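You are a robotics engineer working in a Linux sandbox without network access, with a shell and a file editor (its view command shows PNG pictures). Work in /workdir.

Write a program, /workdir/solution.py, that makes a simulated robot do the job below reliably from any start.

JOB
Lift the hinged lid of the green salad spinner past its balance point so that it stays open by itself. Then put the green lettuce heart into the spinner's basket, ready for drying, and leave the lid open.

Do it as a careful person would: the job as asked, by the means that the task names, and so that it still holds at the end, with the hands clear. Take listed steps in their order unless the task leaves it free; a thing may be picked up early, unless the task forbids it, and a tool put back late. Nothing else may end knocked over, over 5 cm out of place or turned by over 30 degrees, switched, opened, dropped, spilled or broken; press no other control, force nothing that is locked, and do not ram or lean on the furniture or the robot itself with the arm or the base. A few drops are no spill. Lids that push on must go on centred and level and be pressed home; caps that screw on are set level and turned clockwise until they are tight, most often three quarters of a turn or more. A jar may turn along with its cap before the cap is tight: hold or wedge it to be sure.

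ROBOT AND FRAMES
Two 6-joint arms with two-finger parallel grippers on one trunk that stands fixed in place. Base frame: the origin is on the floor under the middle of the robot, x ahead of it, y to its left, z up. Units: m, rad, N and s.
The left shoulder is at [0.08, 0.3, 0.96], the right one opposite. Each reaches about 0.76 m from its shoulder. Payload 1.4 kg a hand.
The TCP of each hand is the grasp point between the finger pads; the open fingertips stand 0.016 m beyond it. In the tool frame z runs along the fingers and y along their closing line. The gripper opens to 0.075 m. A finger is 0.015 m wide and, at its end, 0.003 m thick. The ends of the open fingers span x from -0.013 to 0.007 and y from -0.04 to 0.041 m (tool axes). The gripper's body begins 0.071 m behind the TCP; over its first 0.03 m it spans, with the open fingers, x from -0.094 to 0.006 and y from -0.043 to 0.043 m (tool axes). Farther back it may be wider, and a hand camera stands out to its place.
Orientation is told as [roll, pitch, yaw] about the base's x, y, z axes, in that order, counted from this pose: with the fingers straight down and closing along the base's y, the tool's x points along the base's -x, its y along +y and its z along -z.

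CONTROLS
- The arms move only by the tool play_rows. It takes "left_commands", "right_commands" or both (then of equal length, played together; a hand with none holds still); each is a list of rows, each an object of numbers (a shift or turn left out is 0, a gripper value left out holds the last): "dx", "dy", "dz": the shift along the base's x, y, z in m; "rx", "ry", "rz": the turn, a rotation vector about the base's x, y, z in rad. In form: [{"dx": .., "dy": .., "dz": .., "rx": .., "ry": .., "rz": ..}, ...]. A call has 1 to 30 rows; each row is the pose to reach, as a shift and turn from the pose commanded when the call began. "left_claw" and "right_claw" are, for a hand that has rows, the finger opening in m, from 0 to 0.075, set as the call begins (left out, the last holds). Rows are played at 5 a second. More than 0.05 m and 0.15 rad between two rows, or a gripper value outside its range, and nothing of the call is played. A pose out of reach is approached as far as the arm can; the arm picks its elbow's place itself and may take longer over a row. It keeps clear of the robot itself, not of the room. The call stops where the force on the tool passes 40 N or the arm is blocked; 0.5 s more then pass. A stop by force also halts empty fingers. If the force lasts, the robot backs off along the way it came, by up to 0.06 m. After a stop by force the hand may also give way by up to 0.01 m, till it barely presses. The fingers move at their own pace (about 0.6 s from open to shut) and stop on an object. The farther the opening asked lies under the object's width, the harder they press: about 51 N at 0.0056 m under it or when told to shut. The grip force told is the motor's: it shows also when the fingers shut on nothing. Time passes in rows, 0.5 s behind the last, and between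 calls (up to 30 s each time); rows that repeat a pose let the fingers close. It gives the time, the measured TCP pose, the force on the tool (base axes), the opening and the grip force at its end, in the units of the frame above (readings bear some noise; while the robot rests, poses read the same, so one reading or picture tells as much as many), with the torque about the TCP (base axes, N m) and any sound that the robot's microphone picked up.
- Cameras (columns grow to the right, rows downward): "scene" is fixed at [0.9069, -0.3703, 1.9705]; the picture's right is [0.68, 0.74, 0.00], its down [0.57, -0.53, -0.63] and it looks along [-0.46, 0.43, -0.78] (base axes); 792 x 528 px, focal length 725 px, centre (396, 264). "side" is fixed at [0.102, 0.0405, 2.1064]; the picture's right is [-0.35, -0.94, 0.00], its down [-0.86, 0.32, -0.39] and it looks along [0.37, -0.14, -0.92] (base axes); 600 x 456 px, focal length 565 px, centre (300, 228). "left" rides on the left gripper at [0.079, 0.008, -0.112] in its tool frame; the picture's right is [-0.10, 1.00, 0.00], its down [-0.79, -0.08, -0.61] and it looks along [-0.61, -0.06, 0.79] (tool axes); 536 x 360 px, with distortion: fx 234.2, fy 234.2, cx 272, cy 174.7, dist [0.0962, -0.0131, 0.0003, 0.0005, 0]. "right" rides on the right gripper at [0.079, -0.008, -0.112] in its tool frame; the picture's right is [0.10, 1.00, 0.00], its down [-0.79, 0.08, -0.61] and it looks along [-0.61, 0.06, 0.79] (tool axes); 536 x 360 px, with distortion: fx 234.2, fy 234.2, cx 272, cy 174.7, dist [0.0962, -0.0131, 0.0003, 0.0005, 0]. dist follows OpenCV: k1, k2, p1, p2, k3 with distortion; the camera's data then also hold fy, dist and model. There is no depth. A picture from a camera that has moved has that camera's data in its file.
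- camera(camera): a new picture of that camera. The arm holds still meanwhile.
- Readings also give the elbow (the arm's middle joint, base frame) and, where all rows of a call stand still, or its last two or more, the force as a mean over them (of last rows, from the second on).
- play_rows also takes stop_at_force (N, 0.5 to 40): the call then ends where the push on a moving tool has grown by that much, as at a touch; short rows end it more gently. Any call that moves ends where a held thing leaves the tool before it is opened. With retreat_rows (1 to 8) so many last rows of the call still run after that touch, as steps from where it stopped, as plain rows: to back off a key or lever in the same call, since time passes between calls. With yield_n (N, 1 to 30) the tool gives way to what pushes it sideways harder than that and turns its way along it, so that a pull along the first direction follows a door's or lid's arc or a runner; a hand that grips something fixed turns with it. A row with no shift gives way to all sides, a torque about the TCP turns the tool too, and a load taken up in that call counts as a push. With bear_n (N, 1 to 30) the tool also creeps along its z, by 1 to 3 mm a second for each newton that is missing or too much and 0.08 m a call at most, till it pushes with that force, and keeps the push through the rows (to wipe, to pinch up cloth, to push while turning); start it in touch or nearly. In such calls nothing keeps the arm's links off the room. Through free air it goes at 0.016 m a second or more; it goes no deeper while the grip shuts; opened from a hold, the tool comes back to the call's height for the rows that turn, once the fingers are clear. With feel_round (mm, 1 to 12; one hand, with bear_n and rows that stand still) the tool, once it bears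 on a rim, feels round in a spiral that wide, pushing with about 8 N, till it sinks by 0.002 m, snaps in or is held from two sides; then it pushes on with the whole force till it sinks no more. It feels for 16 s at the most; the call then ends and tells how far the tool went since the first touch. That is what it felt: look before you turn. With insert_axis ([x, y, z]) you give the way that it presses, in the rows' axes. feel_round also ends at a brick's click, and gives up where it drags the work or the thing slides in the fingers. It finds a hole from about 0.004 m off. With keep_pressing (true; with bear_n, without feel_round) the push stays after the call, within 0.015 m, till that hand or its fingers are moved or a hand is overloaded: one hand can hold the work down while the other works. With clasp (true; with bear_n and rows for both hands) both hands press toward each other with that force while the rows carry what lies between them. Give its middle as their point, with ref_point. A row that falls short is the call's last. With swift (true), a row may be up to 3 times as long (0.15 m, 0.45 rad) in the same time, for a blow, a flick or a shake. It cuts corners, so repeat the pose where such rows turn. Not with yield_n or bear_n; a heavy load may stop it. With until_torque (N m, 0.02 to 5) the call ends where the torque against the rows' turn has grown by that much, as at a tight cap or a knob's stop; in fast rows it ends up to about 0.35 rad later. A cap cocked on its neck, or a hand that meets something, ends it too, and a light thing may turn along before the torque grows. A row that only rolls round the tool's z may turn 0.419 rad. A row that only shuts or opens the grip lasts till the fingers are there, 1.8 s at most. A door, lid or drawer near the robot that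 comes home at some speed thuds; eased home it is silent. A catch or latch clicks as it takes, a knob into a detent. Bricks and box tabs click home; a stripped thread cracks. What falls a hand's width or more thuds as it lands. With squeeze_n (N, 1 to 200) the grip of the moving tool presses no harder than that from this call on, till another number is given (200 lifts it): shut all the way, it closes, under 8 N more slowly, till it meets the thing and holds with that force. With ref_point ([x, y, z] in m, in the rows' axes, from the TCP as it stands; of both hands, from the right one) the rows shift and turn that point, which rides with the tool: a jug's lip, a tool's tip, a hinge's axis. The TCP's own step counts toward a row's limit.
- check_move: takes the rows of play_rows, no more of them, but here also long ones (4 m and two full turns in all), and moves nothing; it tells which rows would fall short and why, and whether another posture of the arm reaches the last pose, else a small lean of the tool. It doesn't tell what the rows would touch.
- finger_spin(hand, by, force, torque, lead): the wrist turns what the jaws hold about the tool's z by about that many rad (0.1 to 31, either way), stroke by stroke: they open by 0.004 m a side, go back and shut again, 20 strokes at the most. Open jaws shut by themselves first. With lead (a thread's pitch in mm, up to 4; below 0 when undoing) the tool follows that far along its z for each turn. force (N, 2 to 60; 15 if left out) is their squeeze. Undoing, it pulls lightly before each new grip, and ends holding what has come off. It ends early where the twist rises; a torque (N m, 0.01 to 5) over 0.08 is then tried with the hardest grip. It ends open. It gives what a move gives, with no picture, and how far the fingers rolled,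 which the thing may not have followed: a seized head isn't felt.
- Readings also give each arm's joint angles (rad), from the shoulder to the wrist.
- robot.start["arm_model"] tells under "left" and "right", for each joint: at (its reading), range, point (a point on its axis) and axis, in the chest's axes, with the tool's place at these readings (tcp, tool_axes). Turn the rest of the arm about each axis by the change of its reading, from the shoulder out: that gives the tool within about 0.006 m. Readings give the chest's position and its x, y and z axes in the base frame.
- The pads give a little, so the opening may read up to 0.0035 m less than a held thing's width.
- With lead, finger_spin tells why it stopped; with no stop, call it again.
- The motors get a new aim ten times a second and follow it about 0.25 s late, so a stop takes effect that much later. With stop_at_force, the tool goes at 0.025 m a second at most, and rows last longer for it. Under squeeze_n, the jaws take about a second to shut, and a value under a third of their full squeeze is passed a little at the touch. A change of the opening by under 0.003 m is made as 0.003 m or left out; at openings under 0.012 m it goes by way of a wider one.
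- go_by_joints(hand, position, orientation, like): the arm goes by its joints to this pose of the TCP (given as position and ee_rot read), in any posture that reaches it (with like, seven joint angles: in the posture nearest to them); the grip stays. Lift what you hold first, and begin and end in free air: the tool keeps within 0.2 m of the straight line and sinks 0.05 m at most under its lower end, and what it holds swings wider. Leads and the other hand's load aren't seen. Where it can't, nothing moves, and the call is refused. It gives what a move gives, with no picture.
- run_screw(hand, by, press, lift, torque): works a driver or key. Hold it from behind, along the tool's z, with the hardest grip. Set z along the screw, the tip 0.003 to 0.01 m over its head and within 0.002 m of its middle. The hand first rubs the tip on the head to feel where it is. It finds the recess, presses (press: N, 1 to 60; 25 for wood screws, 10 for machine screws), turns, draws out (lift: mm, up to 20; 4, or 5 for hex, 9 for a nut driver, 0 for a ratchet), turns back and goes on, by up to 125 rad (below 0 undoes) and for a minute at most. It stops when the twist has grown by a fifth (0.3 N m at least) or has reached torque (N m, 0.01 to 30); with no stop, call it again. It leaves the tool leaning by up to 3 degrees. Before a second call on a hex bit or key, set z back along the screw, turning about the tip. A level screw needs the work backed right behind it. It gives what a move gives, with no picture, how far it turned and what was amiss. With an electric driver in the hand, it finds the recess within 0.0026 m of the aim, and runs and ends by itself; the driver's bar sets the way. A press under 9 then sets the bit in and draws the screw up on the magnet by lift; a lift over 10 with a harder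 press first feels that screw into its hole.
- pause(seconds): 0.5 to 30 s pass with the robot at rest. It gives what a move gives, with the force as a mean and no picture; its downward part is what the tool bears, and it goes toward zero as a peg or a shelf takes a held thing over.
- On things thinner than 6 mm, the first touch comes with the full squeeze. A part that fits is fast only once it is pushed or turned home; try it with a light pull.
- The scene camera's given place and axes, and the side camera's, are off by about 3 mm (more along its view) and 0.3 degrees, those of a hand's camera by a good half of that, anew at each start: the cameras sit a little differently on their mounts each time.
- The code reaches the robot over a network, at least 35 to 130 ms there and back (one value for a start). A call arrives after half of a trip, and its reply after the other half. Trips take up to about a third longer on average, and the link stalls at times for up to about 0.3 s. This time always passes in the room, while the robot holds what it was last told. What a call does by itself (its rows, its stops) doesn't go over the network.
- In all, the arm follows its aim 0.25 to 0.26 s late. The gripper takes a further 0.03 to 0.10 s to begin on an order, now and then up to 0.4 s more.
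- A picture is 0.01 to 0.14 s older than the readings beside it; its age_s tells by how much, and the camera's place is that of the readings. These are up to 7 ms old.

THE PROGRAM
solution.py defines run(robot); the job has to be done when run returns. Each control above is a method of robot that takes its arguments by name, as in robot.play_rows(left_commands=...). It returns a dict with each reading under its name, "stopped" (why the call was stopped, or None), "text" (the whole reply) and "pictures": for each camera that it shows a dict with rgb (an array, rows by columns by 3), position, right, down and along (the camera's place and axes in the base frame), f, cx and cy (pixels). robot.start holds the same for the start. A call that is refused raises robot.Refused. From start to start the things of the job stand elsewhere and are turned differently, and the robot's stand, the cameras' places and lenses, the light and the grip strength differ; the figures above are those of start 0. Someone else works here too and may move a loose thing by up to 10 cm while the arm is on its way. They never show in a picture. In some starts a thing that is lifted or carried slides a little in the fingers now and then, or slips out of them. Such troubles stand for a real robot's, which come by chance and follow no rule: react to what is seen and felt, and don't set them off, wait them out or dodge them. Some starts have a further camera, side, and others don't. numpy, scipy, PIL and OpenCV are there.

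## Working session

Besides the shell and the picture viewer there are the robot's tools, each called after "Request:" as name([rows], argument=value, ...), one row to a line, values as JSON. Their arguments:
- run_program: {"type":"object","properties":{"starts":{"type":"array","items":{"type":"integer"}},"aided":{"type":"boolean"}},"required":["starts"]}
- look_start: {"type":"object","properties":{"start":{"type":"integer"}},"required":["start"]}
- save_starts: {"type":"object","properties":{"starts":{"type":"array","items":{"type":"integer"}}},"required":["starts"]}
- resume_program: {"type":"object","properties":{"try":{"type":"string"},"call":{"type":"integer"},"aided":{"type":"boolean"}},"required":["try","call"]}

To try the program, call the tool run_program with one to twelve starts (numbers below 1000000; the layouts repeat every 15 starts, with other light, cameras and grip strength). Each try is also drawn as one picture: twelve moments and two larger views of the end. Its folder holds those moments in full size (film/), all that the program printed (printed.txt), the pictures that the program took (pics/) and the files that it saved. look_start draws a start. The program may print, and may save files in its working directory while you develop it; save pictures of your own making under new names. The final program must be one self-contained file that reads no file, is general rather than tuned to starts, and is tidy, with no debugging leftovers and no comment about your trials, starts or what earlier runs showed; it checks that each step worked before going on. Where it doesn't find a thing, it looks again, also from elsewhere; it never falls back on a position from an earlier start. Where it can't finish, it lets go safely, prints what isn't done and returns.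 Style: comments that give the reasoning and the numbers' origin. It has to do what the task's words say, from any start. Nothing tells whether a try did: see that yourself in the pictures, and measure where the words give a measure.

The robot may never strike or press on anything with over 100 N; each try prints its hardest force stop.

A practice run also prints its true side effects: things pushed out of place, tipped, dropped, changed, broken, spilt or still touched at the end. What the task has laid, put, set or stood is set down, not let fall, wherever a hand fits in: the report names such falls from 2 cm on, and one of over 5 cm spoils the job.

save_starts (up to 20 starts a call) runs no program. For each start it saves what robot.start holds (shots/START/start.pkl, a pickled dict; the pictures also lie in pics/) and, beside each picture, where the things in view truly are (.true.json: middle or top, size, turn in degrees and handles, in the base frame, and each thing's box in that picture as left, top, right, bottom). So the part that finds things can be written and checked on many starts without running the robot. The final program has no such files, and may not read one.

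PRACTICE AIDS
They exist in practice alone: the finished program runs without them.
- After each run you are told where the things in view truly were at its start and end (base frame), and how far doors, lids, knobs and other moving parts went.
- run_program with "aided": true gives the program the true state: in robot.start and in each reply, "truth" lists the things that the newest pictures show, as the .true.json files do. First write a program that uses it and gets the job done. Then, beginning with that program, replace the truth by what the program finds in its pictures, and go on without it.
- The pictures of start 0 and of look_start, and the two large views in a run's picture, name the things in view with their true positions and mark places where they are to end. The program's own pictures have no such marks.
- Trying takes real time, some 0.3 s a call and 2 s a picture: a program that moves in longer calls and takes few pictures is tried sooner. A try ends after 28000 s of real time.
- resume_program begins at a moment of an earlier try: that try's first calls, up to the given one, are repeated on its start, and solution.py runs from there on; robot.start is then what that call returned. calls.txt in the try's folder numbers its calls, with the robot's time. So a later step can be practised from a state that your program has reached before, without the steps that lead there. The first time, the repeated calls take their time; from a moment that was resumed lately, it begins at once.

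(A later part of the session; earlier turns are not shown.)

```bash
cd /workdir; cat src/1_geometry.py src/2_vision.py
```

```text
"""Open the salad spinner's lid and lay the lettuce heart in its basket.

The lid has no overhang to hook, and its handle swings out of reach, so both arms open it: one
raises it a little by the handle, the other goes under it and pushes it over. The lettuce is then
taken by its slim stem half and set down on the basket's floor.

The hands lie up to 25 mm and 6 degrees from where they are read. One Kalman filter therefore holds
the places of the things together with the errors of arms and cameras; every picture corrects it
by fitting the things' outlines. Poses are chosen anew each time for reach and clearance.
Lengths are in m, angles in rad.
"""
from collections import namedtuple
from functools import reduce

import cv2
import numpy as np
from scipy.spatial.transform import Rotation as Rot

DEG = np.pi / 180


def rot(axis, angle):
    """Rotation matrices about x, y or z for an array of angles."""
    angle = np.asarray(angle, float)
    i, j = {"x": (1, 2), "y": (2, 0), "z": (0, 1)}[axis]
    m = np.zeros(angle.shape + (3, 3))
    m[..., 3 - i - j, 3 - i - j] = 1
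    m[..., i, i] = m[..., j, j] = np.cos(angle)
    m[..., j, i] = np.sin(angle)
    m[..., i, j] = -np.sin(angle)
    return m


def apply(m, v):
    return (m @ np.asarray(v, float)[..., None])[..., 0]


def placed(origin, axes, points):
    """Points (n, 3) of a frame, or of a stack of frames, in the outer frame."""
    return origin[..., None, :] + points @ np.swapaxes(axes, -1, -2)


def vector(*parts):
    return np.stack(np.broadcast_arrays(*parts), -1).astype(float)


def length(v):
    return np.sqrt(np.einsum("...i,...i->...", v, v))


def ring(radius, z, count=32):
    angle = np.linspace(0, 2 * np.pi, count, endpoint=False)
    return vector(radius * np.cos(angle), radius * np.sin(angle), z)


def grid(*values):
    """Every combination of the values, one to a row; of three pairs, a box's corners."""
    return np.stack(np.meshgrid(*values, indexing="ij"), -1).reshape(-1, len(values)).astype(float)


def signed_distance(*beyond):
    """Distance to a box or cylinder, from how far a point lies beyond each of its bounds."""
    return np.sqrt(sum(np.maximum(b, 0) ** 2 for b in beyond)) + np.minimum(reduce(np.maximum, beyond), 0)


# ---------------------------------------------------------------- the arms
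# Links and joint ranges are those of robot.start["arm_model"]. The joints as used here: turn,
# shoulder, elbow, wrist pitch, wrist yaw (0 = straight) and roll.
BASE = {"left": np.array([0.06, 0.3, 0.96]), "right": np.array([0.06, -0.3, 0.96])}
SHOULDER_OUT, UPPER, WRIST_LINK = 0.02, 0.264, 0.074
FOREARM = np.array([0.245, 0.0, 0.06])
TCP_FROM_WRIST = np.array([0.044, 0.0, 0.1663])
Q_LOW = np.array([-2.5, -1.536, 0.035, -1.536, -1.536, -2.059])
Q_HIGH = np.array([2.5, 2.059, 3.054, 1.536, 1.536, 2.059])
DOWN = np.diag([-1.0, 1.0, -1.0])  # tool axes at roll = pitch = yaw = 0
OPEN, FINGERTIP = 0.075, 0.016


def tool_axes(heading, tilt, roll=0.0, side=0.0):
    """The tool, tilted up from straight down towards a heading, then swung aside and rolled."""
    return rot("z", heading) @ rot("y", -np.asarray(tilt)) @ rot("x", side) @ rot("z", roll) @ DOWN


def bearing(hand, point):
    return np.arctan2(point[..., 1] - BASE[hand][1], point[..., 0] - BASE[hand][0])


def forward(hand, q):
    """TCP, tool axes, and the places of elbow and wrist-pitch joint; q may be a stack."""
    turn = rot("z", q[..., 0])
    upper = turn @ rot("y", q[..., 1])
    fore = upper @ rot("y", q[..., 2] - np.pi / 2)
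    link = fore @ rot("y", q[..., 3] - np.pi / 2)
    tool = link @ rot("x", q[..., 4]) @ rot("z", q[..., 5]) @ DOWN
    elbow = BASE[hand] + turn[..., 0] * SHOULDER_OUT + upper[..., 2] * UPPER
    pitch_joint = elbow + apply(fore, FOREARM)
    tcp = pitch_joint - link[..., 2] * WRIST_LINK + apply(tool, TCP_FROM_WRIST)
    return tcp, tool, elbow, pitch_joint


def inverse(hand, tcp, tool):
    """Joints for a stack of poses, and the elbow's bend; a bend below 0 means out of reach."""
    wrist = tcp - apply(tool, TCP_FROM_WRIST) - BASE[hand]
    turn = np.arctan2(wrist[..., 1], wrist[..., 0])
    local = rot("z", -turn) @ tool @ DOWN  # = Ry(pitch) Rx(yaw) Rz(roll)
    pitch = np.arctan2(local[..., 0, 2], local[..., 2, 2])
    yaw = -np.arcsin(np.clip(local[..., 1, 2], -1, 1))
    roll = np.arctan2(local[..., 1, 0], local[..., 1, 1])
    out = length(wrist[..., :2]) - SHOULDER_OUT + WRIST_LINK * np.sin(pitch)
    up = wrist[..., 2] + WRIST_LINK * np.cos(pitch)
    fore = length(FOREARM)
    cos_bend = (out ** 2 + up ** 2 - UPPER ** 2 - fore ** 2) / (2 * UPPER * fore)
    bend = np.arccos(np.clip(cos_bend, -1, 1))
    shoulder = np.arctan2(out, up) - np.arctan2(fore * np.sin(bend), UPPER + fore * np.cos(bend))
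    elbow = bend + np.arctan2(FOREARM[2], FOREARM[0])
    wrist_pitch = (pitch - shoulder - elbow) % (2 * np.pi) - np.pi
    return vector(turn, shoulder, elbow, wrist_pitch, yaw, roll), np.where(cos_bend < 1, bend, 1 - cos_bend)


def gripper_spheres(hand, gap):
    """The gripper as spheres (x, y, z, radius) in tool axes, measured in pictures of it."""
    finger = [(0.005, 0.0015, 0.014, 0.002), (-0.009, 0.0015, 0.014, 0.002),
              (0.002, 0.004, -0.01, 0.005), (-0.018, 0.004, -0.01, 0.005),
              (-0.002, 0.008, -0.033, 0.008), (-0.033, 0.008, -0.033, 0.008),
              (-0.004, 0.012, -0.056, 0.011), (-0.045, 0.012, -0.056, 0.011), (-0.084, 0.012, -0.056, 0.011)]
    spheres = [(x, side * (gap / 2 + y), z, r) for x, y, z, r in finger for side in (-1, 1)]
    spheres += [(x, y, -0.072, 0.014) for x in (-0.008, -0.045, -0.08) for y in (-0.036, 0, 0.036)]
    spheres += [(-0.078, 0, -0.095, 0.02)] + [(-0.044, 0, z, 0.03) for z in (-0.10, -0.135, -0.17)]
    lens = 0.008 if hand == "left" else -0.008  # the camera stands out on a stalk
    spheres += [(x, lens, -0.116, 0.007) for x in np.arange(0, 0.07, 0.015)] + [(0.083, lens, -0.117, 0.017)]
    return np.array(spheres)


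# Parts of the list that body() gives, which runs from the fingertips to the shoulder.
BEHIND_TIPS, BEHIND_FINGERS = slice(8, None), slice(12, None)


def body(hand, q, gap):
    """Centres (..., n, 3) and radii (n) of spheres that cover gripper, wrist and arm."""
    tcp, tool, elbow, pitch_joint = forward(hand, q)
    gripper = gripper_spheres(hand, gap)
    link = rot("z", q[..., 0]) @ rot("y", q[..., 1:4].sum(-1) - np.pi)
    yaw_motor = tcp - apply(tool, TCP_FROM_WRIST) + 0.06 * link[..., 0]
    centres = [placed(tcp, tool, gripper[:, :3]), yaw_motor[..., None, :]]
    for a, b in ((pitch_joint, elbow), (elbow, BASE[hand])):
        centres.append(a[..., None, :] + (b - a)[..., None, :] * np.arange(0, 1, 0.25)[:, None])
    return np.concatenate(centres, -2), np.r_[gripper[:, 3], 0.042, np.full(8, 0.048)]


# ---------------------------------------------------------------- the things
# Sizes are measured in pictures. A spinner is (x, y of its axis, yaw, lid angle); at yaw 0 the
# hinge is on its far side and the crank on its right.
TABLE, CLUTTER = 0.9, 0.96  # the table's top, and the top of the low things that lie about on it
BOWL_RADIUS, BOWL_TOP = 0.12, 1.066
RIM_RADIUS, RIM_TOP = 0.099, 1.051  # the basket within the bowl
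FLOOR_RADIUS, FLOOR = 0.085, 0.954
HINGE = np.array([0.125, 0.0, 1.071])
LID_STOP = 100 * DEG
# In the lid's frame, which has its origin on the hinge:
LID_MIDDLE, LID_RADIUS, LID_HALF = np.array([-0.125, 0.0, 0.0]), 0.1207, 0.0035
HANDLE, HANDLE_HALF = np.array([-0.228, 0.0, 0.016]), np.array([0.006, 0.025, 0.013])
# Gearbox with crank, in the spinner's frame:
GEARBOX, GEARBOX_HALF = np.array([0.0, -0.18, 0.975]), np.array([0.03, 0.09, 0.075])

# The lettuce's x runs from its stem to its leafy end. The profile (x, radius) is that of its green
# part; the pale stem end, 0.012 long, can't be told from wood.
PROFILE = [(-0.059, 0.018), (-0.04, 0.025), (-0.02, 0.0305), (0.0, 0.033), (0.02, 0.035),
           (0.04, 0.032), (0.055, 0.025), (0.066, 0.013)]
LEAVES = np.concatenate([ring(r, x, 16)[:, [2, 0, 1]] * (1, 1, 0.92) for x, r in PROFILE])
CORE = vector([-0.052, -0.03, -0.005, 0.02, 0.045], 0, 0)  # spheres that cover all of it
CORE_RADII = np.array([0.02, 0.028, 0.032, 0.034, 0.028])
LYING = 0.031  # the height of its middle over what it lies on


def lid_frame(spinner, angle=None):
    """Origin and axes of the lid; the spinner or the angle may be a stack."""
    turn = rot("z", spinner[..., 2])
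    hinge = vector(spinner[..., 0], spinner[..., 1], 0) + apply(turn, HINGE)
    return hinge, turn @ rot("y", spinner[..., 3] if angle is None else angle)


def to_lid(points, spinner, angle=None):
    """Distance of points (..., n, 3) from the lid."""
    hinge, axes = lid_frame(spinner, angle)
    p = (points - hinge) @ axes - LID_MIDDLE
    return signed_distance(length(p[..., :2]) - LID_RADIUS, np.abs(p[..., 2]) - LID_HALF)


def to_wall(points, spinner):
    """Distance from the sides of basket and bowl, and from the gearbox."""
    p = (points - (spinner[0], spinner[1], 0)) @ rot("z", spinner[2])
    r, z = length(p[..., :2]), p[..., 2]
    inner = np.interp(z, (FLOOR, RIM_TOP), (FLOOR_RADIUS, RIM_RADIUS - 0.002))
    basket = signed_distance(np.maximum(inner - r, r - BOWL_RADIUS), z - RIM_TOP)
    bowl = signed_distance(np.abs(r - BOWL_RADIUS + 0.003) - 0.003, z - BOWL_TOP)
    gearbox = signed_distance(*(np.abs(p[..., i] - GEARBOX[i]) - GEARBOX_HALF[i] for i in range(3)))
    return np.minimum(np.minimum(basket, bowl), gearbox)


def to_spheres(points, centres, radii):
    squared = (points ** 2).sum(-1, keepdims=True) - 2 * points @ centres.T + (centres ** 2).sum(-1)
    return (np.sqrt(np.maximum(squared, 0)) - radii).min(-1)


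# ---------------------------------------------------------------- pictures
# The filter's state: spinner; lettuce (x, y, z, yaw, pitch); for each arm six joint offsets and a
# shift; for each fixed camera a shift and a turn.
SPINNER, LID_ANGLE, LETTUCE = slice(0, 4), 3, slice(4, 9)
ERRORS = {"left": slice(9, 18), "right": slice(18, 27), "scene": slice(27, 33), "side": slice(33, 39)}
GREEN = 0.03  # greenness of lid and leaves is 0.1 to 0.4, that of wood, white and grey below 0


def true_pose(hand, q, x):
    """Where the tool is by the state x when the joints read q."""
    error = x[ERRORS[hand]]
    tcp, tool = forward(hand, q + error[:6])[:2]
    return tcp + error[6:], tool


def camera_pose(picture):
    axes = np.array([picture["right"], picture["down"], picture["along"]], float).T
    return np.array(picture["position"], float), Rot.from_matrix(axes).as_matrix()


def sample(image, pixels):
    """The image at pixels (rows, n, 2), also between them; NaN outside of it."""
    pixels = pixels.astype(np.float32)
    return cv2.remap(image, pixels[..., 0], pixels[..., 1], cv2.INTER_LINEAR, borderValue=np.nan)


class View:
    """One picture and its camera. What the arms hide in it is marked as blind."""

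    def __init__(self, name, picture, arms, x):
        self.name = name
        self.joints = {hand: arm.q for hand, arm in arms.items()}
        self.told = arms[name].mount if name in arms else camera_pose(picture)
        self.f = np.array([picture["f"], picture.get("fy") or picture["f"]], float)
        # The centre is given from the picture's corner; arrays count from the first pixel's middle.
        self.centre = np.array([picture["cx"], picture["cy"]], float) - 0.5
        self.dist = np.zeros(5) if picture.get("dist") is None else np.array(picture["dist"], float)
        red, green, blue = cv2.split(cv2.GaussianBlur(np.asarray(picture["rgb"], np.float32), (0, 0), 0.8))
        # Ratios bear changes of light; the 20 keeps grain in the dark from counting as colour.
        self.green = (green - np.maximum(red, blue)) / (green + 20)
        self.lack_of_blue = (green - blue) / (green + 20)
        self.green_over_red = green - red
        self.wood = (red > green - 5) & (green > 0.55 * red) & (blue < 0.88 * red + 35 * (green > 240)) & (red > 60)
        self.brightness, self.whiteness = np.log(green + 20), np.log(blue + 20)
        self.aim(x)
        self.blind = np.zeros(green.shape, np.uint8)
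        for arm in arms.values():
            if arm.hand == name:
                self.cover_own_gripper(*true_pose(name, arm.q, x), arm.gap)
            else:
                self.cover_spheres(*arm.spheres(arm.q, arm.gap))

    def aim(self, x):
        """Puts the camera where the state x has it."""
        if self.name in BASE:
            tcp, tool = true_pose(self.name, self.joints[self.name], x)
            self.place, self.axes = tcp + tool @ self.told[0], tool @ self.told[1]
        else:
            error = x[ERRORS[self.name]]
            self.place, self.axes = self.told[0] + error[:3], Rot.from_rotvec(error[3:]).as_matrix() @ self.told[1]

    def depth(self, points):
        return (points - self.place) @ self.axes[:, 2]

    def project(self, points):
        p = (points - self.place) @ self.axes
        xy = p[..., :2] / np.maximum(p[..., 2:], 1e-3)
        r2 = np.minimum((xy ** 2).sum(-1, keepdims=True), 3.0)  # the polynomial holds only in the picture
        k1, k2, _, _, k3 = self.dist
        return np.clip(xy * (1 + r2 * (k1 + r2 * (k2 + r2 * k3))) * self.f + self.centre, -4e3, 4e3)

    def silhouette(self, parts, spare=0):
        """The pixels that these convex parts cover, with some to spare round them."""
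        mask = np.zeros(self.green.shape, np.uint8)
        for part in parts:
            ahead = part[self.depth(part) > 0.01]
            if len(ahead) > 2:
                cv2.fillConvexPoly(mask, cv2.convexHull(self.project(ahead).round().astype(np.int32)), 1)
        return cv2.dilate(mask, np.ones((2 * spare + 1,) * 2, np.uint8))

    def cover_own_gripper(self, tcp, tool, gap):
        """Two wedge-shaped fingers on a rail and a housing."""
        parts = [grid((-0.094, 0.006), (-gap / 2 - 0.024, gap / 2 + 0.024), (-0.075, -0.056)),
                 grid((-0.094, 0.006), (-0.048, 0.048), (-0.11, -0.07))]
        for side in (-1, 1):
            parts.append(np.r_[grid((-0.013, 0.007), side * (gap / 2 + np.array([0, 0.003])), FINGERTIP),
                               grid((-0.06, 0.006), side * (gap / 2 + np.array([0, 0.024])), -0.06)])
        self.blind |= self.silhouette([placed(tcp, tool, part) for part in parts], spare=3)

    def cover_spheres(self, centres, radii):
        """The 0.012 more closes the gaps between the spheres and allows for the arm's error."""
        for pixel, depth, radius in zip(self.project(centres), self.depth(centres), radii + 0.012):
            if depth > radius:
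                cv2.circle(self.blind, (int(pixel[0]), int(pixel[1])), int(self.f[0] * radius / depth), 1, -1)

    def outline(self, corners, *parts):
        """Samples, 4 px apart, on the outline of convex parts (lists of corners' indices).

        Gives for each part the weights that mix the corners into its samples, and their outward
        normals. Samples that lie within another part are left out."""
< truncated lines 305-340 >
...ny(1), steps[5:-5][nearest], np.nan)

    def match(self, mask, blind, inside, outside):
        """For each guess, how well its inside points fall on the mask and its outside points beside it.

        1 is perfect; what is hidden counts neither for nor against."""
        votes = np.where(blind > 0, np.nan, mask).astype(np.float32)
        on, beside = (np.concatenate([sample(votes, self.project(points[i:i + 20000]))
                                      for i in range(0, len(points), 20000)]) for points in (inside, outside))
        return np.nan_to_num(2 * on - 1).mean(1) - np.nan_to_num(beside).mean(1)


# ---------------------------------------------------------------- the filter
class Belief:
    """Mean x and covariance of the state."""

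    def __init__(self):
        self.x, self.cov = np.zeros(39), np.zeros((39, 39))
        for camera in ("scene", "side"):  # 3 mm and 0.3 degrees off, as the robot's description says
            self.loosen(ERRORS[camera], [0.003] * 3 + [0.3 * DEG] * 3)

    def loosen(self, block, spread):
        self.cov[block, block] += np.diag(np.square(spread))

    def reset(self, block, mean, spread):
        self.x[block] = mean
        self.cov[block, :] = self.cov[:, block] = 0
        self.loosen(block, spread)

    def add_arm(self, hand, q):
        """The joints' offsets, as found by comparing hand cameras with known places, cancel at the TCP
        to some 4 mm when the fingers point down, as they do in the posture q."""
        shift = (forward(hand, q)[0] - forward(hand, q + 1e-4 * np.eye(6))[0]).T / 1e-4
        effect = np.r_[np.eye(6), shift] * np.array([0.7, 0.5, 0.9, 3.2, 1.5, 2.2]) * DEG
        self.cov[ERRORS[hand], ERRORS[hand]] = effect @ effect.T
        self.loosen(ERRORS[hand], [0] * 6 + [0.004] * 3)

    def arm_moved(self, hand, angle):
        """Play and flex change with the posture, by about 1.5 mm and 0.4 degrees for a rad."""
        self.loosen(ERRORS[hand], np.sqrt(angle) * np.array([0] * 3 + [0.3 * DEG] * 3 + [0.0012] * 3))

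    def measure(self, thing, view, x, reach):
        """Samples the thing's outline in one view and seeks the edges that go with it.

        Gives the edges' distances (px), their slopes by the state, the distance that still counts
        as a hit, the share of the outline that is in sight, and how far edges were sought."""
        view.aim(x)
        corners = thing.corners(x, view)
        blind = thing.blind(view).astype(np.float32)
        contours = [c for c in thing.contours(view, corners, x) if len(c[1])]
        if not contours:
            return np.zeros(0), np.zeros((0, len(x))), 1.0, 0.0, 0.0
        mix, normals = (np.concatenate([c[k] for c in contours]) for k in (1, 2))
        kinds = np.concatenate([[c[0]] * len(c[1]) for c in contours])
        pixels = view.project(mix @ corners)
        slope = np.zeros((len(mix), len(x)))
        for i in np.r_[thing.block, ERRORS[view.name]]:
            nudged = x + 1e-4 * np.eye(len(x))[i]
            view.aim(nudged)
            slope[:, i] = ((view.project(mix @ thing.corners(nudged, view)) - pixels) * normals).sum(1) / 1e-4
        view.aim(x)
        tolerance = 1 + thing.roughness * view.f[0] / np.median(length(mix @ corners - view.place))
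        in_sight = sample(blind, pixels[None])[0] == 0
        # Seek as far as the state is in doubt at first, and only within the tolerance at last.
        doubt = np.sqrt(np.einsum("ni,ij,nj->n", slope, self.cov, slope)[in_sight].max(initial=0))
        radius = np.ceil(2 * tolerance + reach * min(2 * doubt, 45))
        distance = np.full(len(mix), np.nan)
        for kind in set(kinds[in_sight]):
            chosen = in_sight & (kinds == kind)
            distance[chosen] = view.edges(kind, pixels[chosen], normals[chosen], radius, blind)
        return distance[in_sight], slope[in_sight], tolerance, in_sight.mean(), radius

    def fit(self, thing, views):
        """An iterated, robust update by the thing's outline; the belief itself stays as it is."""
        x, unit = self.x.copy(), np.eye(len(self.x))
        for reach in (1, 0.7, 0.45, 0.25, 0.12, 0.05, 0, 0):
            seen = [self.measure(thing, view, x, reach) for view in views]
            step = np.zeros(len(x))
            for _ in range(4):
                information, pull = np.zeros_like(unit), np.zeros(len(x))
                for distance, slope, tolerance, _, radius in seen:
                    found = ~np.isnan(distance)
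                    off, slope = distance[found], slope[found]
                    scale = max(tolerance, 0.35 * radius)
                    # Neighbouring samples err alike, so a view counts as 25 of them at the most.
                    weight = min(1, 25 / max(len(off), 1)) / (scale + (off - slope @ step) ** 2 / scale) ** 2
                    information += slope.T * weight @ slope
                    pull += slope.T @ (weight * (off + slope @ (x - self.x)))
                cov = np.linalg.solve(unit + self.cov @ information, self.cov)
                change = cov @ pull
                step = self.x + change - x
            x = x + step
        support = [np.mean(np.abs(distance - slope @ step) < tolerance) if share > 0.2 and len(distance) > 12
                   else np.nan for distance, slope, tolerance, share, _ in seen]
        return Fit(x, (cov + cov.T) / 2, np.array(support), change @ (pull - information @ change))

    def fit_anew(self, thing, views, mean, spread):
        """The same, forgetting where the thing was."""
        trial = Belief()
        trial.x, trial.cov = self.x.copy(), self.cov.copy()
        trial.reset(thing.block, mean, spread)
        return trial.fit(thing, views)

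    def accept(self, fit):
        self.x, self.cov = fit.x, fit.cov


# support: for each view the share of the outline in sight that has its edge (NaN: too little is in
# sight). surprise: the squared length of the correction, in standard deviations.
Fit = namedtuple("Fit", "x cov support surprise")
SEARCH_X, SEARCH_Y = (0.3, 0.86), (-0.6, 0.62)  # the part of the table within the arms' reach


class Spinner:
    """How the spinner shows in pictures: by lid and handle, and when open by the basket's rim."""
    name, block, roughness = "salad spinner", SPINNER, 0.0008
    LID = np.r_[ring(LID_RADIUS, -LID_HALF), ring(LID_RADIUS, LID_HALF)] + LID_MIDDLE
    GRIP = HANDLE + HANDLE_HALF * grid((-1, 1), (-1, 1), (-1, 1))
    PARTS = np.split(np.arange(104), (64, 72))  # lid, handle and rim among the corners

    def __init__(self, belief):
        self.belief, self.lettuce, self.known = belief, None, False

    @property
    def state(self):
        return self.belief.x[SPINNER]

    def corners(self, x, view=None):
        rim = ring(RIM_RADIUS, RIM_TOP) + (x[0], x[1], 0)
        return np.r_[placed(*lid_frame(x[SPINNER]), np.r_[self.LID, self.GRIP]), rim]

    def solids(self):
        """Lid, bowl and gearbox as convex parts."""
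        frame = vector(*self.state[:2], 0), rot("z", self.state[2])
        return [self.corners(self.belief.x)[:72],
                placed(*frame, np.r_[ring(BOWL_RADIUS, TABLE), ring(BOWL_RADIUS, BOWL_TOP)]),
                placed(*frame, GEARBOX + GEARBOX_HALF * grid((-1, 1), (-1, 1), (-1, 1)))]

    def blind(self, view):
        if self.lettuce.holder is None:
            return view.blind
        return view.blind | view.silhouette([self.lettuce.corners(self.belief.x, view)], spare=8)

    def contours(self, view, corners, x):
        lid, handle, rim = self.PARTS
        contours = []
        for mix, normals in view.outline(corners, lid, handle):
            if view.place[2] < BOWL_TOP:  # from below, the bowl hides what is seen across its top
                points = mix @ corners
                share = (points[:, 2:] - BOWL_TOP) / (points[:, 2:] - view.place[2])
                clear = length((points + (view.place - points) * share)[:, :2] - x[:2]) > BOWL_RADIUS - 0.004
                mix, normals = mix[clear], normals[clear]
            contours.append(("green", mix, normals))
        if x[LID_ANGLE] < 10 * DEG and view.place[2] > BOWL_TOP + 0.05:
            contours.append(("shade", *view.outline(corners, handle)[0]))
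        if x[LID_ANGLE] > 80 * DEG and view.place[2] > BOWL_TOP + 0.03:
            contours.append(("white", *view.outline(corners, rim, lid)[0]))
        return contours

    def search(self, views):
        """Tries the lid's disc at every place and angle; gives the states to fit from."""
        yaw, angle = self.state[2:]
        guesses = grid(np.arange(*SEARCH_X, 0.015), np.arange(*SEARCH_Y, 0.015), yaw, np.arange(0, 101, 10) * DEG)
        inside = placed(*lid_frame(guesses), np.r_[ring(0.105, 0, 16), ring(0.055, 0, 6)] + LID_MIDDLE)
        outside = placed(*lid_frame(guesses), ring(0.14, 0, 16) + LID_MIDDLE)
        score = sum(view.match(view.green > GREEN, self.blind(view), inside, outside) for view in views)
        # A single view leaves some doubt about the angle: the one expected gets the benefit.
        best = guesses[np.argmax(score - 0.15 * np.minimum(np.abs(guesses[:, 3] - angle), 0.5))]
        if score.max() < 0.4:
            return []
        return [(best, (0.012, 0.012, 6 * DEG, 6 * DEG if best[3] else 0.3 * DEG))]

    def find_handle(self, views):
        """Sets the yaw of a shut spinner: the handle is the only place on the lid that has edges."""
        guesses = grid(*self.state[:2], np.arange(-90, 91, 2) * DEG, 0)
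        points = placed(*lid_frame(guesses), HANDLE + HANDLE_HALF * grid((-1, 0, 1), np.linspace(-1, 1, 7), (-1, 0)))
        score = np.zeros(len(guesses))
        for view in views:
            view.aim(self.belief.x)
            on_lid = view.silhouette([self.corners(self.belief.x)[:64]]) & (view.green > GREEN) & (1 - view.blind)
            contrast = np.hypot(*np.gradient(view.brightness)) * cv2.erode(on_lid, np.ones((5, 5), np.uint8))
            score += np.nan_to_num(sample(cv2.GaussianBlur(contrast, (0, 0), 1.5), view.project(points))).mean(1)
        self.belief.reset(slice(2, 3), guesses[score.argmax(), 2], [4 * DEG])


class Lettuce:
    """How the lettuce shows in pictures. While it is held, its state is its pose in a frame that
    rides with the hand and was the base frame at the moment of the grip."""
    name, block, roughness = "lettuce heart", LETTUCE, 0.002

    def __init__(self, belief, spinner):
        self.belief, self.spinner, spinner.lettuce = belief, spinner, self
        self.known, self.holder, self.gripped_at = False, None, None

    @property
    def state(self):
        return self.belief.x[LETTUCE]

    @staticmethod
    def frame(state):
        return state[..., :3], rot("z", state[..., 3]) @ rot("y", state[..., 4])

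    def in_tool(self, x):
        """Middle and axes of the held lettuce in tool axes."""
        (middle, axes), (tcp, tool) = self.frame(x[LETTUCE]), self.gripped_at
        return (middle - tcp) @ tool, tool.T @ axes

    def corners(self, x, view):
        if self.holder is None:
            return placed(*self.frame(x[LETTUCE]), LEAVES)
        return placed(*true_pose(self.holder, view.joints[self.holder], x), placed(*self.in_tool(x), LEAVES))

    def blind(self, view):
        solids = self.spinner.solids()
        return view.blind | view.silhouette(solids if self.holder is None else solids[:1], spare=4)

    def contours(self, view, corners, x):
        mix, normals = view.outline(corners, np.arange(len(corners)))[0]
        sides = mix[:, :16].sum(1) < 0.99
        # At the stem the green ends along that half of the first ring which faces the camera.
        end, pixels = corners[:16], view.project(corners[:16])
        sight = view.place - end
        facing = ((end - end.mean(0)) * sight).sum(1) > 0.008 * length(sight)
        across = (np.roll(pixels, -1, 0) - np.roll(pixels, 1, 0))[:, ::-1] * (1, -1)
        outward = view.project(end + 0.1 * (end.mean(0) - corners.mean(0))) - pixels
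        across *= (np.sign((across * outward).sum(1)) / (length(across) + 1e-9))[:, None]
        return [("green", mix[sides], normals[sides]), ("green", np.eye(len(corners))[:16][facing], across[facing])]

    @staticmethod
    def leafy(view):
        """Leaves have far less blue in them (a lack of 0.45 to 0.7) than green paint (under 0.3)."""
        return (view.green > GREEN) & (view.lack_of_blue > 0.33)

    def search(self, views):
        """Tries its outline at every place and yaw on the table; gives both ways round to fit from."""
        guesses = grid(np.arange(*SEARCH_X, 0.01), np.arange(*SEARCH_Y, 0.01), TABLE + LYING, np.arange(12) * 15 * DEG, 0)
        guesses = guesses[length(guesses[:, :2] - self.spinner.state[:2]) > BOWL_RADIUS + 0.02]
        inside = placed(*self.frame(guesses), np.r_[ring(1, 0, 10) * (0.05, 0.02, 0), grid((-0.025, 0, 0.025), 0, 0)])
        outside = placed(*self.frame(guesses), ring(1, 0, 12) * (0.09, 0.058, 0))
        score = sum(view.match(self.leafy(view), self.blind(view), inside, outside) for view in views)
        if score.max() < 0.3:
            return []
        best = guesses[score.argmax()]
        return [(best + (0, 0, 0, turn, 0), (0.012, 0.012, 0.002, 12 * DEG, 2 * DEG)) for turn in (0, np.pi)]

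    def clutter(self, views):
        """A function that tells for points how cluttered the table is within 0.05 m, from 0 to 1.
        Bare table has the colour of wood and no sharp edges."""
        cell = 0.005
        xs, ys = np.arange(*SEARCH_X, cell), np.arange(*SEARCH_Y, cell)
        points = grid(xs, ys, TABLE + 0.01).reshape(len(xs), len(ys), 3)
        votes = []
        for view in views:
            view.aim(self.belief.x)
            taken = ~view.wood | (np.hypot(*np.gradient(view.brightness)) > 0.1)
            hidden = self.blind(view) | view.silhouette([self.corners(self.belief.x, view)], spare=12)
            votes.append(sample(np.where(hidden, np.nan, taken).astype(np.float32), view.project(points)))
        taken = np.nan_to_num(np.fmax.reduce(votes), nan=0.02)  # what no camera sees is slightly in doubt
        near = np.minimum(10 * cv2.blur(taken, (21, 21)), 1)
        return lambda at: sample(near, (at[..., 1::-1] - (ys[0], xs[0])).clip(0, cell * (np.array(near.shape[::-1]) - 2)) / cell)

    def share_in_basket(self, view):
        """The leaves seen through the basket's opening, as a share of what a whole lettuce shows there."""
        view.aim(self.belief.x)
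        x, y, yaw, _ = self.spinner.state
        opening = view.silhouette([ring(RIM_RADIUS - 0.008, RIM_TOP) + (x, y, 0)])
        # The green gearbox reaches a little way into the basket.
        gearbox = placed(vector(x, y, 0), rot("z", yaw), grid((-0.035, 0.035), (-0.12, -0.075), (0.99, RIM_TOP)))
        opening &= 1 - (view.blind | view.silhouette([gearbox, self.spinner.solids()[0]], spare=2))
        return (opening & self.leafy(view)).sum() / max(view.silhouette([LEAVES + (x, y, FLOOR + LYING)]).sum(), 1)
```

```bash
cd /workdir; sed -n 78,125p src/2_vision.py; cat src/3_arm.py
```

```text
            ahead = part[self.depth(part) > 0.01]
            if len(ahead) > 2:
                cv2.fillConvexPoly(mask, cv2.convexHull(self.project(ahead).round().astype(np.int32)), 1)
        return cv2.dilate(mask, np.ones((2 * spare + 1,) * 2, np.uint8))

    def cover_own_gripper(self, tcp, tool, gap):
        """Two wedge-shaped fingers on a rail and a housing."""
        parts = [grid((-0.094, 0.006), (-gap / 2 - 0.024, gap / 2 + 0.024), (-0.075, -0.056)),
                 grid((-0.094, 0.006), (-0.048, 0.048), (-0.11, -0.07))]
        for side in (-1, 1):
            parts.append(np.r_[grid((-0.013, 0.007), side * (gap / 2 + np.array([0, 0.003])), FINGERTIP),
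                               grid((-0.06, 0.006), side * (gap / 2 + np.array([0, 0.024])), -0.06)])
        self.blind |= self.silhouette([placed(tcp, tool, part) for part in parts], spare=3)

    def cover_spheres(self, centres, radii):
        """The 0.012 more closes the gaps between the spheres and allows for the arm's error."""
        for pixel, depth, radius in zip(self.project(centres), self.depth(centres), radii + 0.012):
            if depth > radius:
                cv2.circle(self.blind, (int(pixel[0]), int(pixel[1])), int(self.f[0] * radius / depth), 1, -1)

    def outline(self, corners, *parts):
        """Samples, 4 px apart, on the outline of convex parts (lists of corners' indices).

        Gives for each part the weights that mix the corners into its samples, and their outward
        normals. Samples that lie within another part are left out."""
        pixels = self.project(corners).astype(np.float32)
        hulls = [part[cv2.convexHull(pixels[part], returnPoints=False)[:, 0]] for part in parts]
        result = []
        for hull in hulls:
            following = np.roll(hull, -1)
            sides = pixels[following] - pixels[hull]
            spans = np.minimum(length(sides), 300) + 1e-6
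            along = np.arange(2, spans.sum() - 1e-3, 4.0)
            side = np.searchsorted(np.cumsum(spans), along)
            rest = ((np.cumsum(spans)[side] - along) / spans[side])[:, None]
            mix = np.eye(len(corners))[hull[side]] * rest + np.eye(len(corners))[following[side]] * (1 - rest)
            normals = sides[side][:, ::-1] * (1, -1) / (length(sides[side])[:, None] + 1e-9)
            keep = np.array([all(cv2.pointPolygonTest(pixels[other], tuple(at), True) < -1.5
                                 for other in hulls if other is not hull) for at in mix @ pixels], bool)
            keep &= self.depth(mix @ corners) > 0.02
            result.append((mix[keep], normals[keep]))
        return result

    def edges(self, kind, pixels, normals, reach, blind):
        """How far along each normal the nearest edge of that kind lies; NaN where there is none."""
        steps = np.arange(-reach - 2.5, reach + 2.6, 0.5)
        line = pixels[:, None] + normals[:, None] * steps[:, None]
        level = sample({"green": self.green_over_red, "white": self.whiteness, "shade": self.brightness}[kind], line)


# ---------------------------------------------------------------- moving
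class Setback(Exception):
    """A step did not work. The job is taken up again from what can be seen then."""


# The longest step (m, rad) from one row to the next; rows are 0.2 s apart.
BRISK, CARRYING, SLOW = (0.035, 0.13), (0.02, 0.08), (0.008, 0.04)


class Arm:
    """Works in read joints; the belief turns true poses into them and back."""

    def __init__(self, robot, hand, belief):
        self.robot, self.hand, self.belief = robot, hand, belief
        tcp, tool = self.read(robot.start)
        place, axes = camera_pose(robot.start["pictures"][hand])
        self.mount = (place - tcp) @ tool, tool.T @ axes
        belief.add_arm(hand, self.q)

    def read(self, reply):
        tcp = np.array(reply[self.hand + "_position"], float)
        tool = Rot.from_euler("xyz", reply[self.hand + "_ee_rot"]).as_matrix() @ DOWN
        self.q, self.gap = inverse(self.hand, tcp, tool)[0], reply[self.hand + "_finger_gap"]
        return tcp, tool

    def read_camera(self, picture):
        """A picture comes without readings, but its camera's place tells them."""
        place, axes = camera_pose(picture)
        tool = axes @ self.mount[1].T
        self.q = inverse(self.hand, place - tool @ self.mount[0], tool)[0]

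    def pose(self):
        return true_pose(self.hand, self.q, self.belief.x)

    def joints(self, tcp, tool):
        """Joints for true poses, and their margin (rad) to the nearest limit or to a stretched arm."""
        error = self.belief.x[ERRORS[self.hand]]
        q, bend = inverse(self.hand, tcp - error[6:], tool)
        q = q - error[:6]
        return q, np.minimum(np.minimum(q - Q_LOW, Q_HIGH - q).min(-1), (bend - 0.25) / 2)

    def spheres(self, q, gap):
        error = self.belief.x[ERRORS[self.hand]]
        centres, radii = body(self.hand, q + error[:6], gap)
        return centres + error[6:], radii

    def play(self, postures, claw=None, **options):
        """Plays one row for each posture. The rows count from the pose read, not from the pose
        commanded, so that the arm's sag, which lies between the two, is made up for by itself."""
        if claw is not None:
            options[self.hand + "_claw"] = claw
        for first in range(0, len(postures), 30):
            before = self.q
            here, tool = forward(self.hand, before)[:2]
            tcps, tools = forward(self.hand, np.array(postures[first:first + 30]))[:2]
            steps = np.c_[tcps - here, Rot.from_matrix(tools @ tool.T).as_rotvec()]
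            rows = [dict(zip(("dx", "dy", "dz", "rx", "ry", "rz"), step)) for step in steps.tolist()]
            try:
                reply = self.robot.play_rows(**{self.hand + "_commands": rows}, **options)
            except self.robot.Refused as why:
                raise Setback(f"a move of the {self.hand} arm was refused: {why}")
            self.read(reply)
            self.belief.arm_moved(self.hand, length(self.q - before))
            if reply["stopped"]:
                raise Setback(f"the {self.hand} arm was stopped: {reply['stopped']}")

    def follow(self, postures, pace):
        """Goes through these postures, evenly in the joints from one to the next."""
        corners = np.r_[[self.q], postures]
        fine = np.linspace(corners[:-1], corners[1:], 40, endpoint=False, axis=1).reshape(-1, 6)
        fine = np.r_[fine, corners[-1:]]
        tcps, tools = forward(self.hand, fine)[:2]
        turns = Rot.from_matrix(tools[1:] @ np.swapaxes(tools[:-1], 1, 2)).magnitude()
        rows = np.r_[0, np.cumsum(np.maximum(length(np.diff(tcps, axis=0)) / pace[0], turns / pace[1]) + 1e-9)]
        at = np.linspace(0, rows[-1], int(rows[-1]) + 2)[1:]
        self.play(np.stack([np.interp(at, rows, joint) for joint in fine.T], 1))

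    def trace(self, tcps, tools, pace=SLOW, within=None):
        """Goes through true poses. Friction leaves the tool up to 0.01 m short of the last one,
        so it is aimed at again until the tool is within the distance asked."""
        postures, margins = self.joints(np.reshape(tcps, (-1, 3)), np.reshape(tools, (-1, 3, 3)))
        if margins.min() < -0.02:
            raise Setback(f"the {self.hand} arm can't reach a pose it needs")
        postures = np.clip(postures, Q_LOW, Q_HIGH)
        self.follow(postures, pace)
        for _ in range(3):
            if within is None or length(forward(self.hand, postures[-1])[0] - forward(self.hand, self.q)[0]) < within:
                break
            self.follow(postures[-1:], SLOW)

    def shift(self, by, pace=SLOW):
        """Moves straight by this much. Where the wrist is at its limit, the tool leans instead."""
        tcp, tool = self.pose()
        postures = self.joints(tcp + np.linspace(0, 1, 5)[1:, None] * by, tool)[0]
        self.follow(np.clip(postures, Q_LOW + 0.03, Q_HIGH - 0.03), pace)

    def back_off(self, distance, pace=SLOW):
        self.shift(-distance * self.pose()[1][:, 2], pace)

    def grip(self, force):
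        """Under a force limit the jaws take a second or two to shut."""
        self.play([self.q] * 10, claw=0.0, squeeze_n=force)

    def set_gap(self, gap):
        self.play([self.q] * 4, claw=gap)
```

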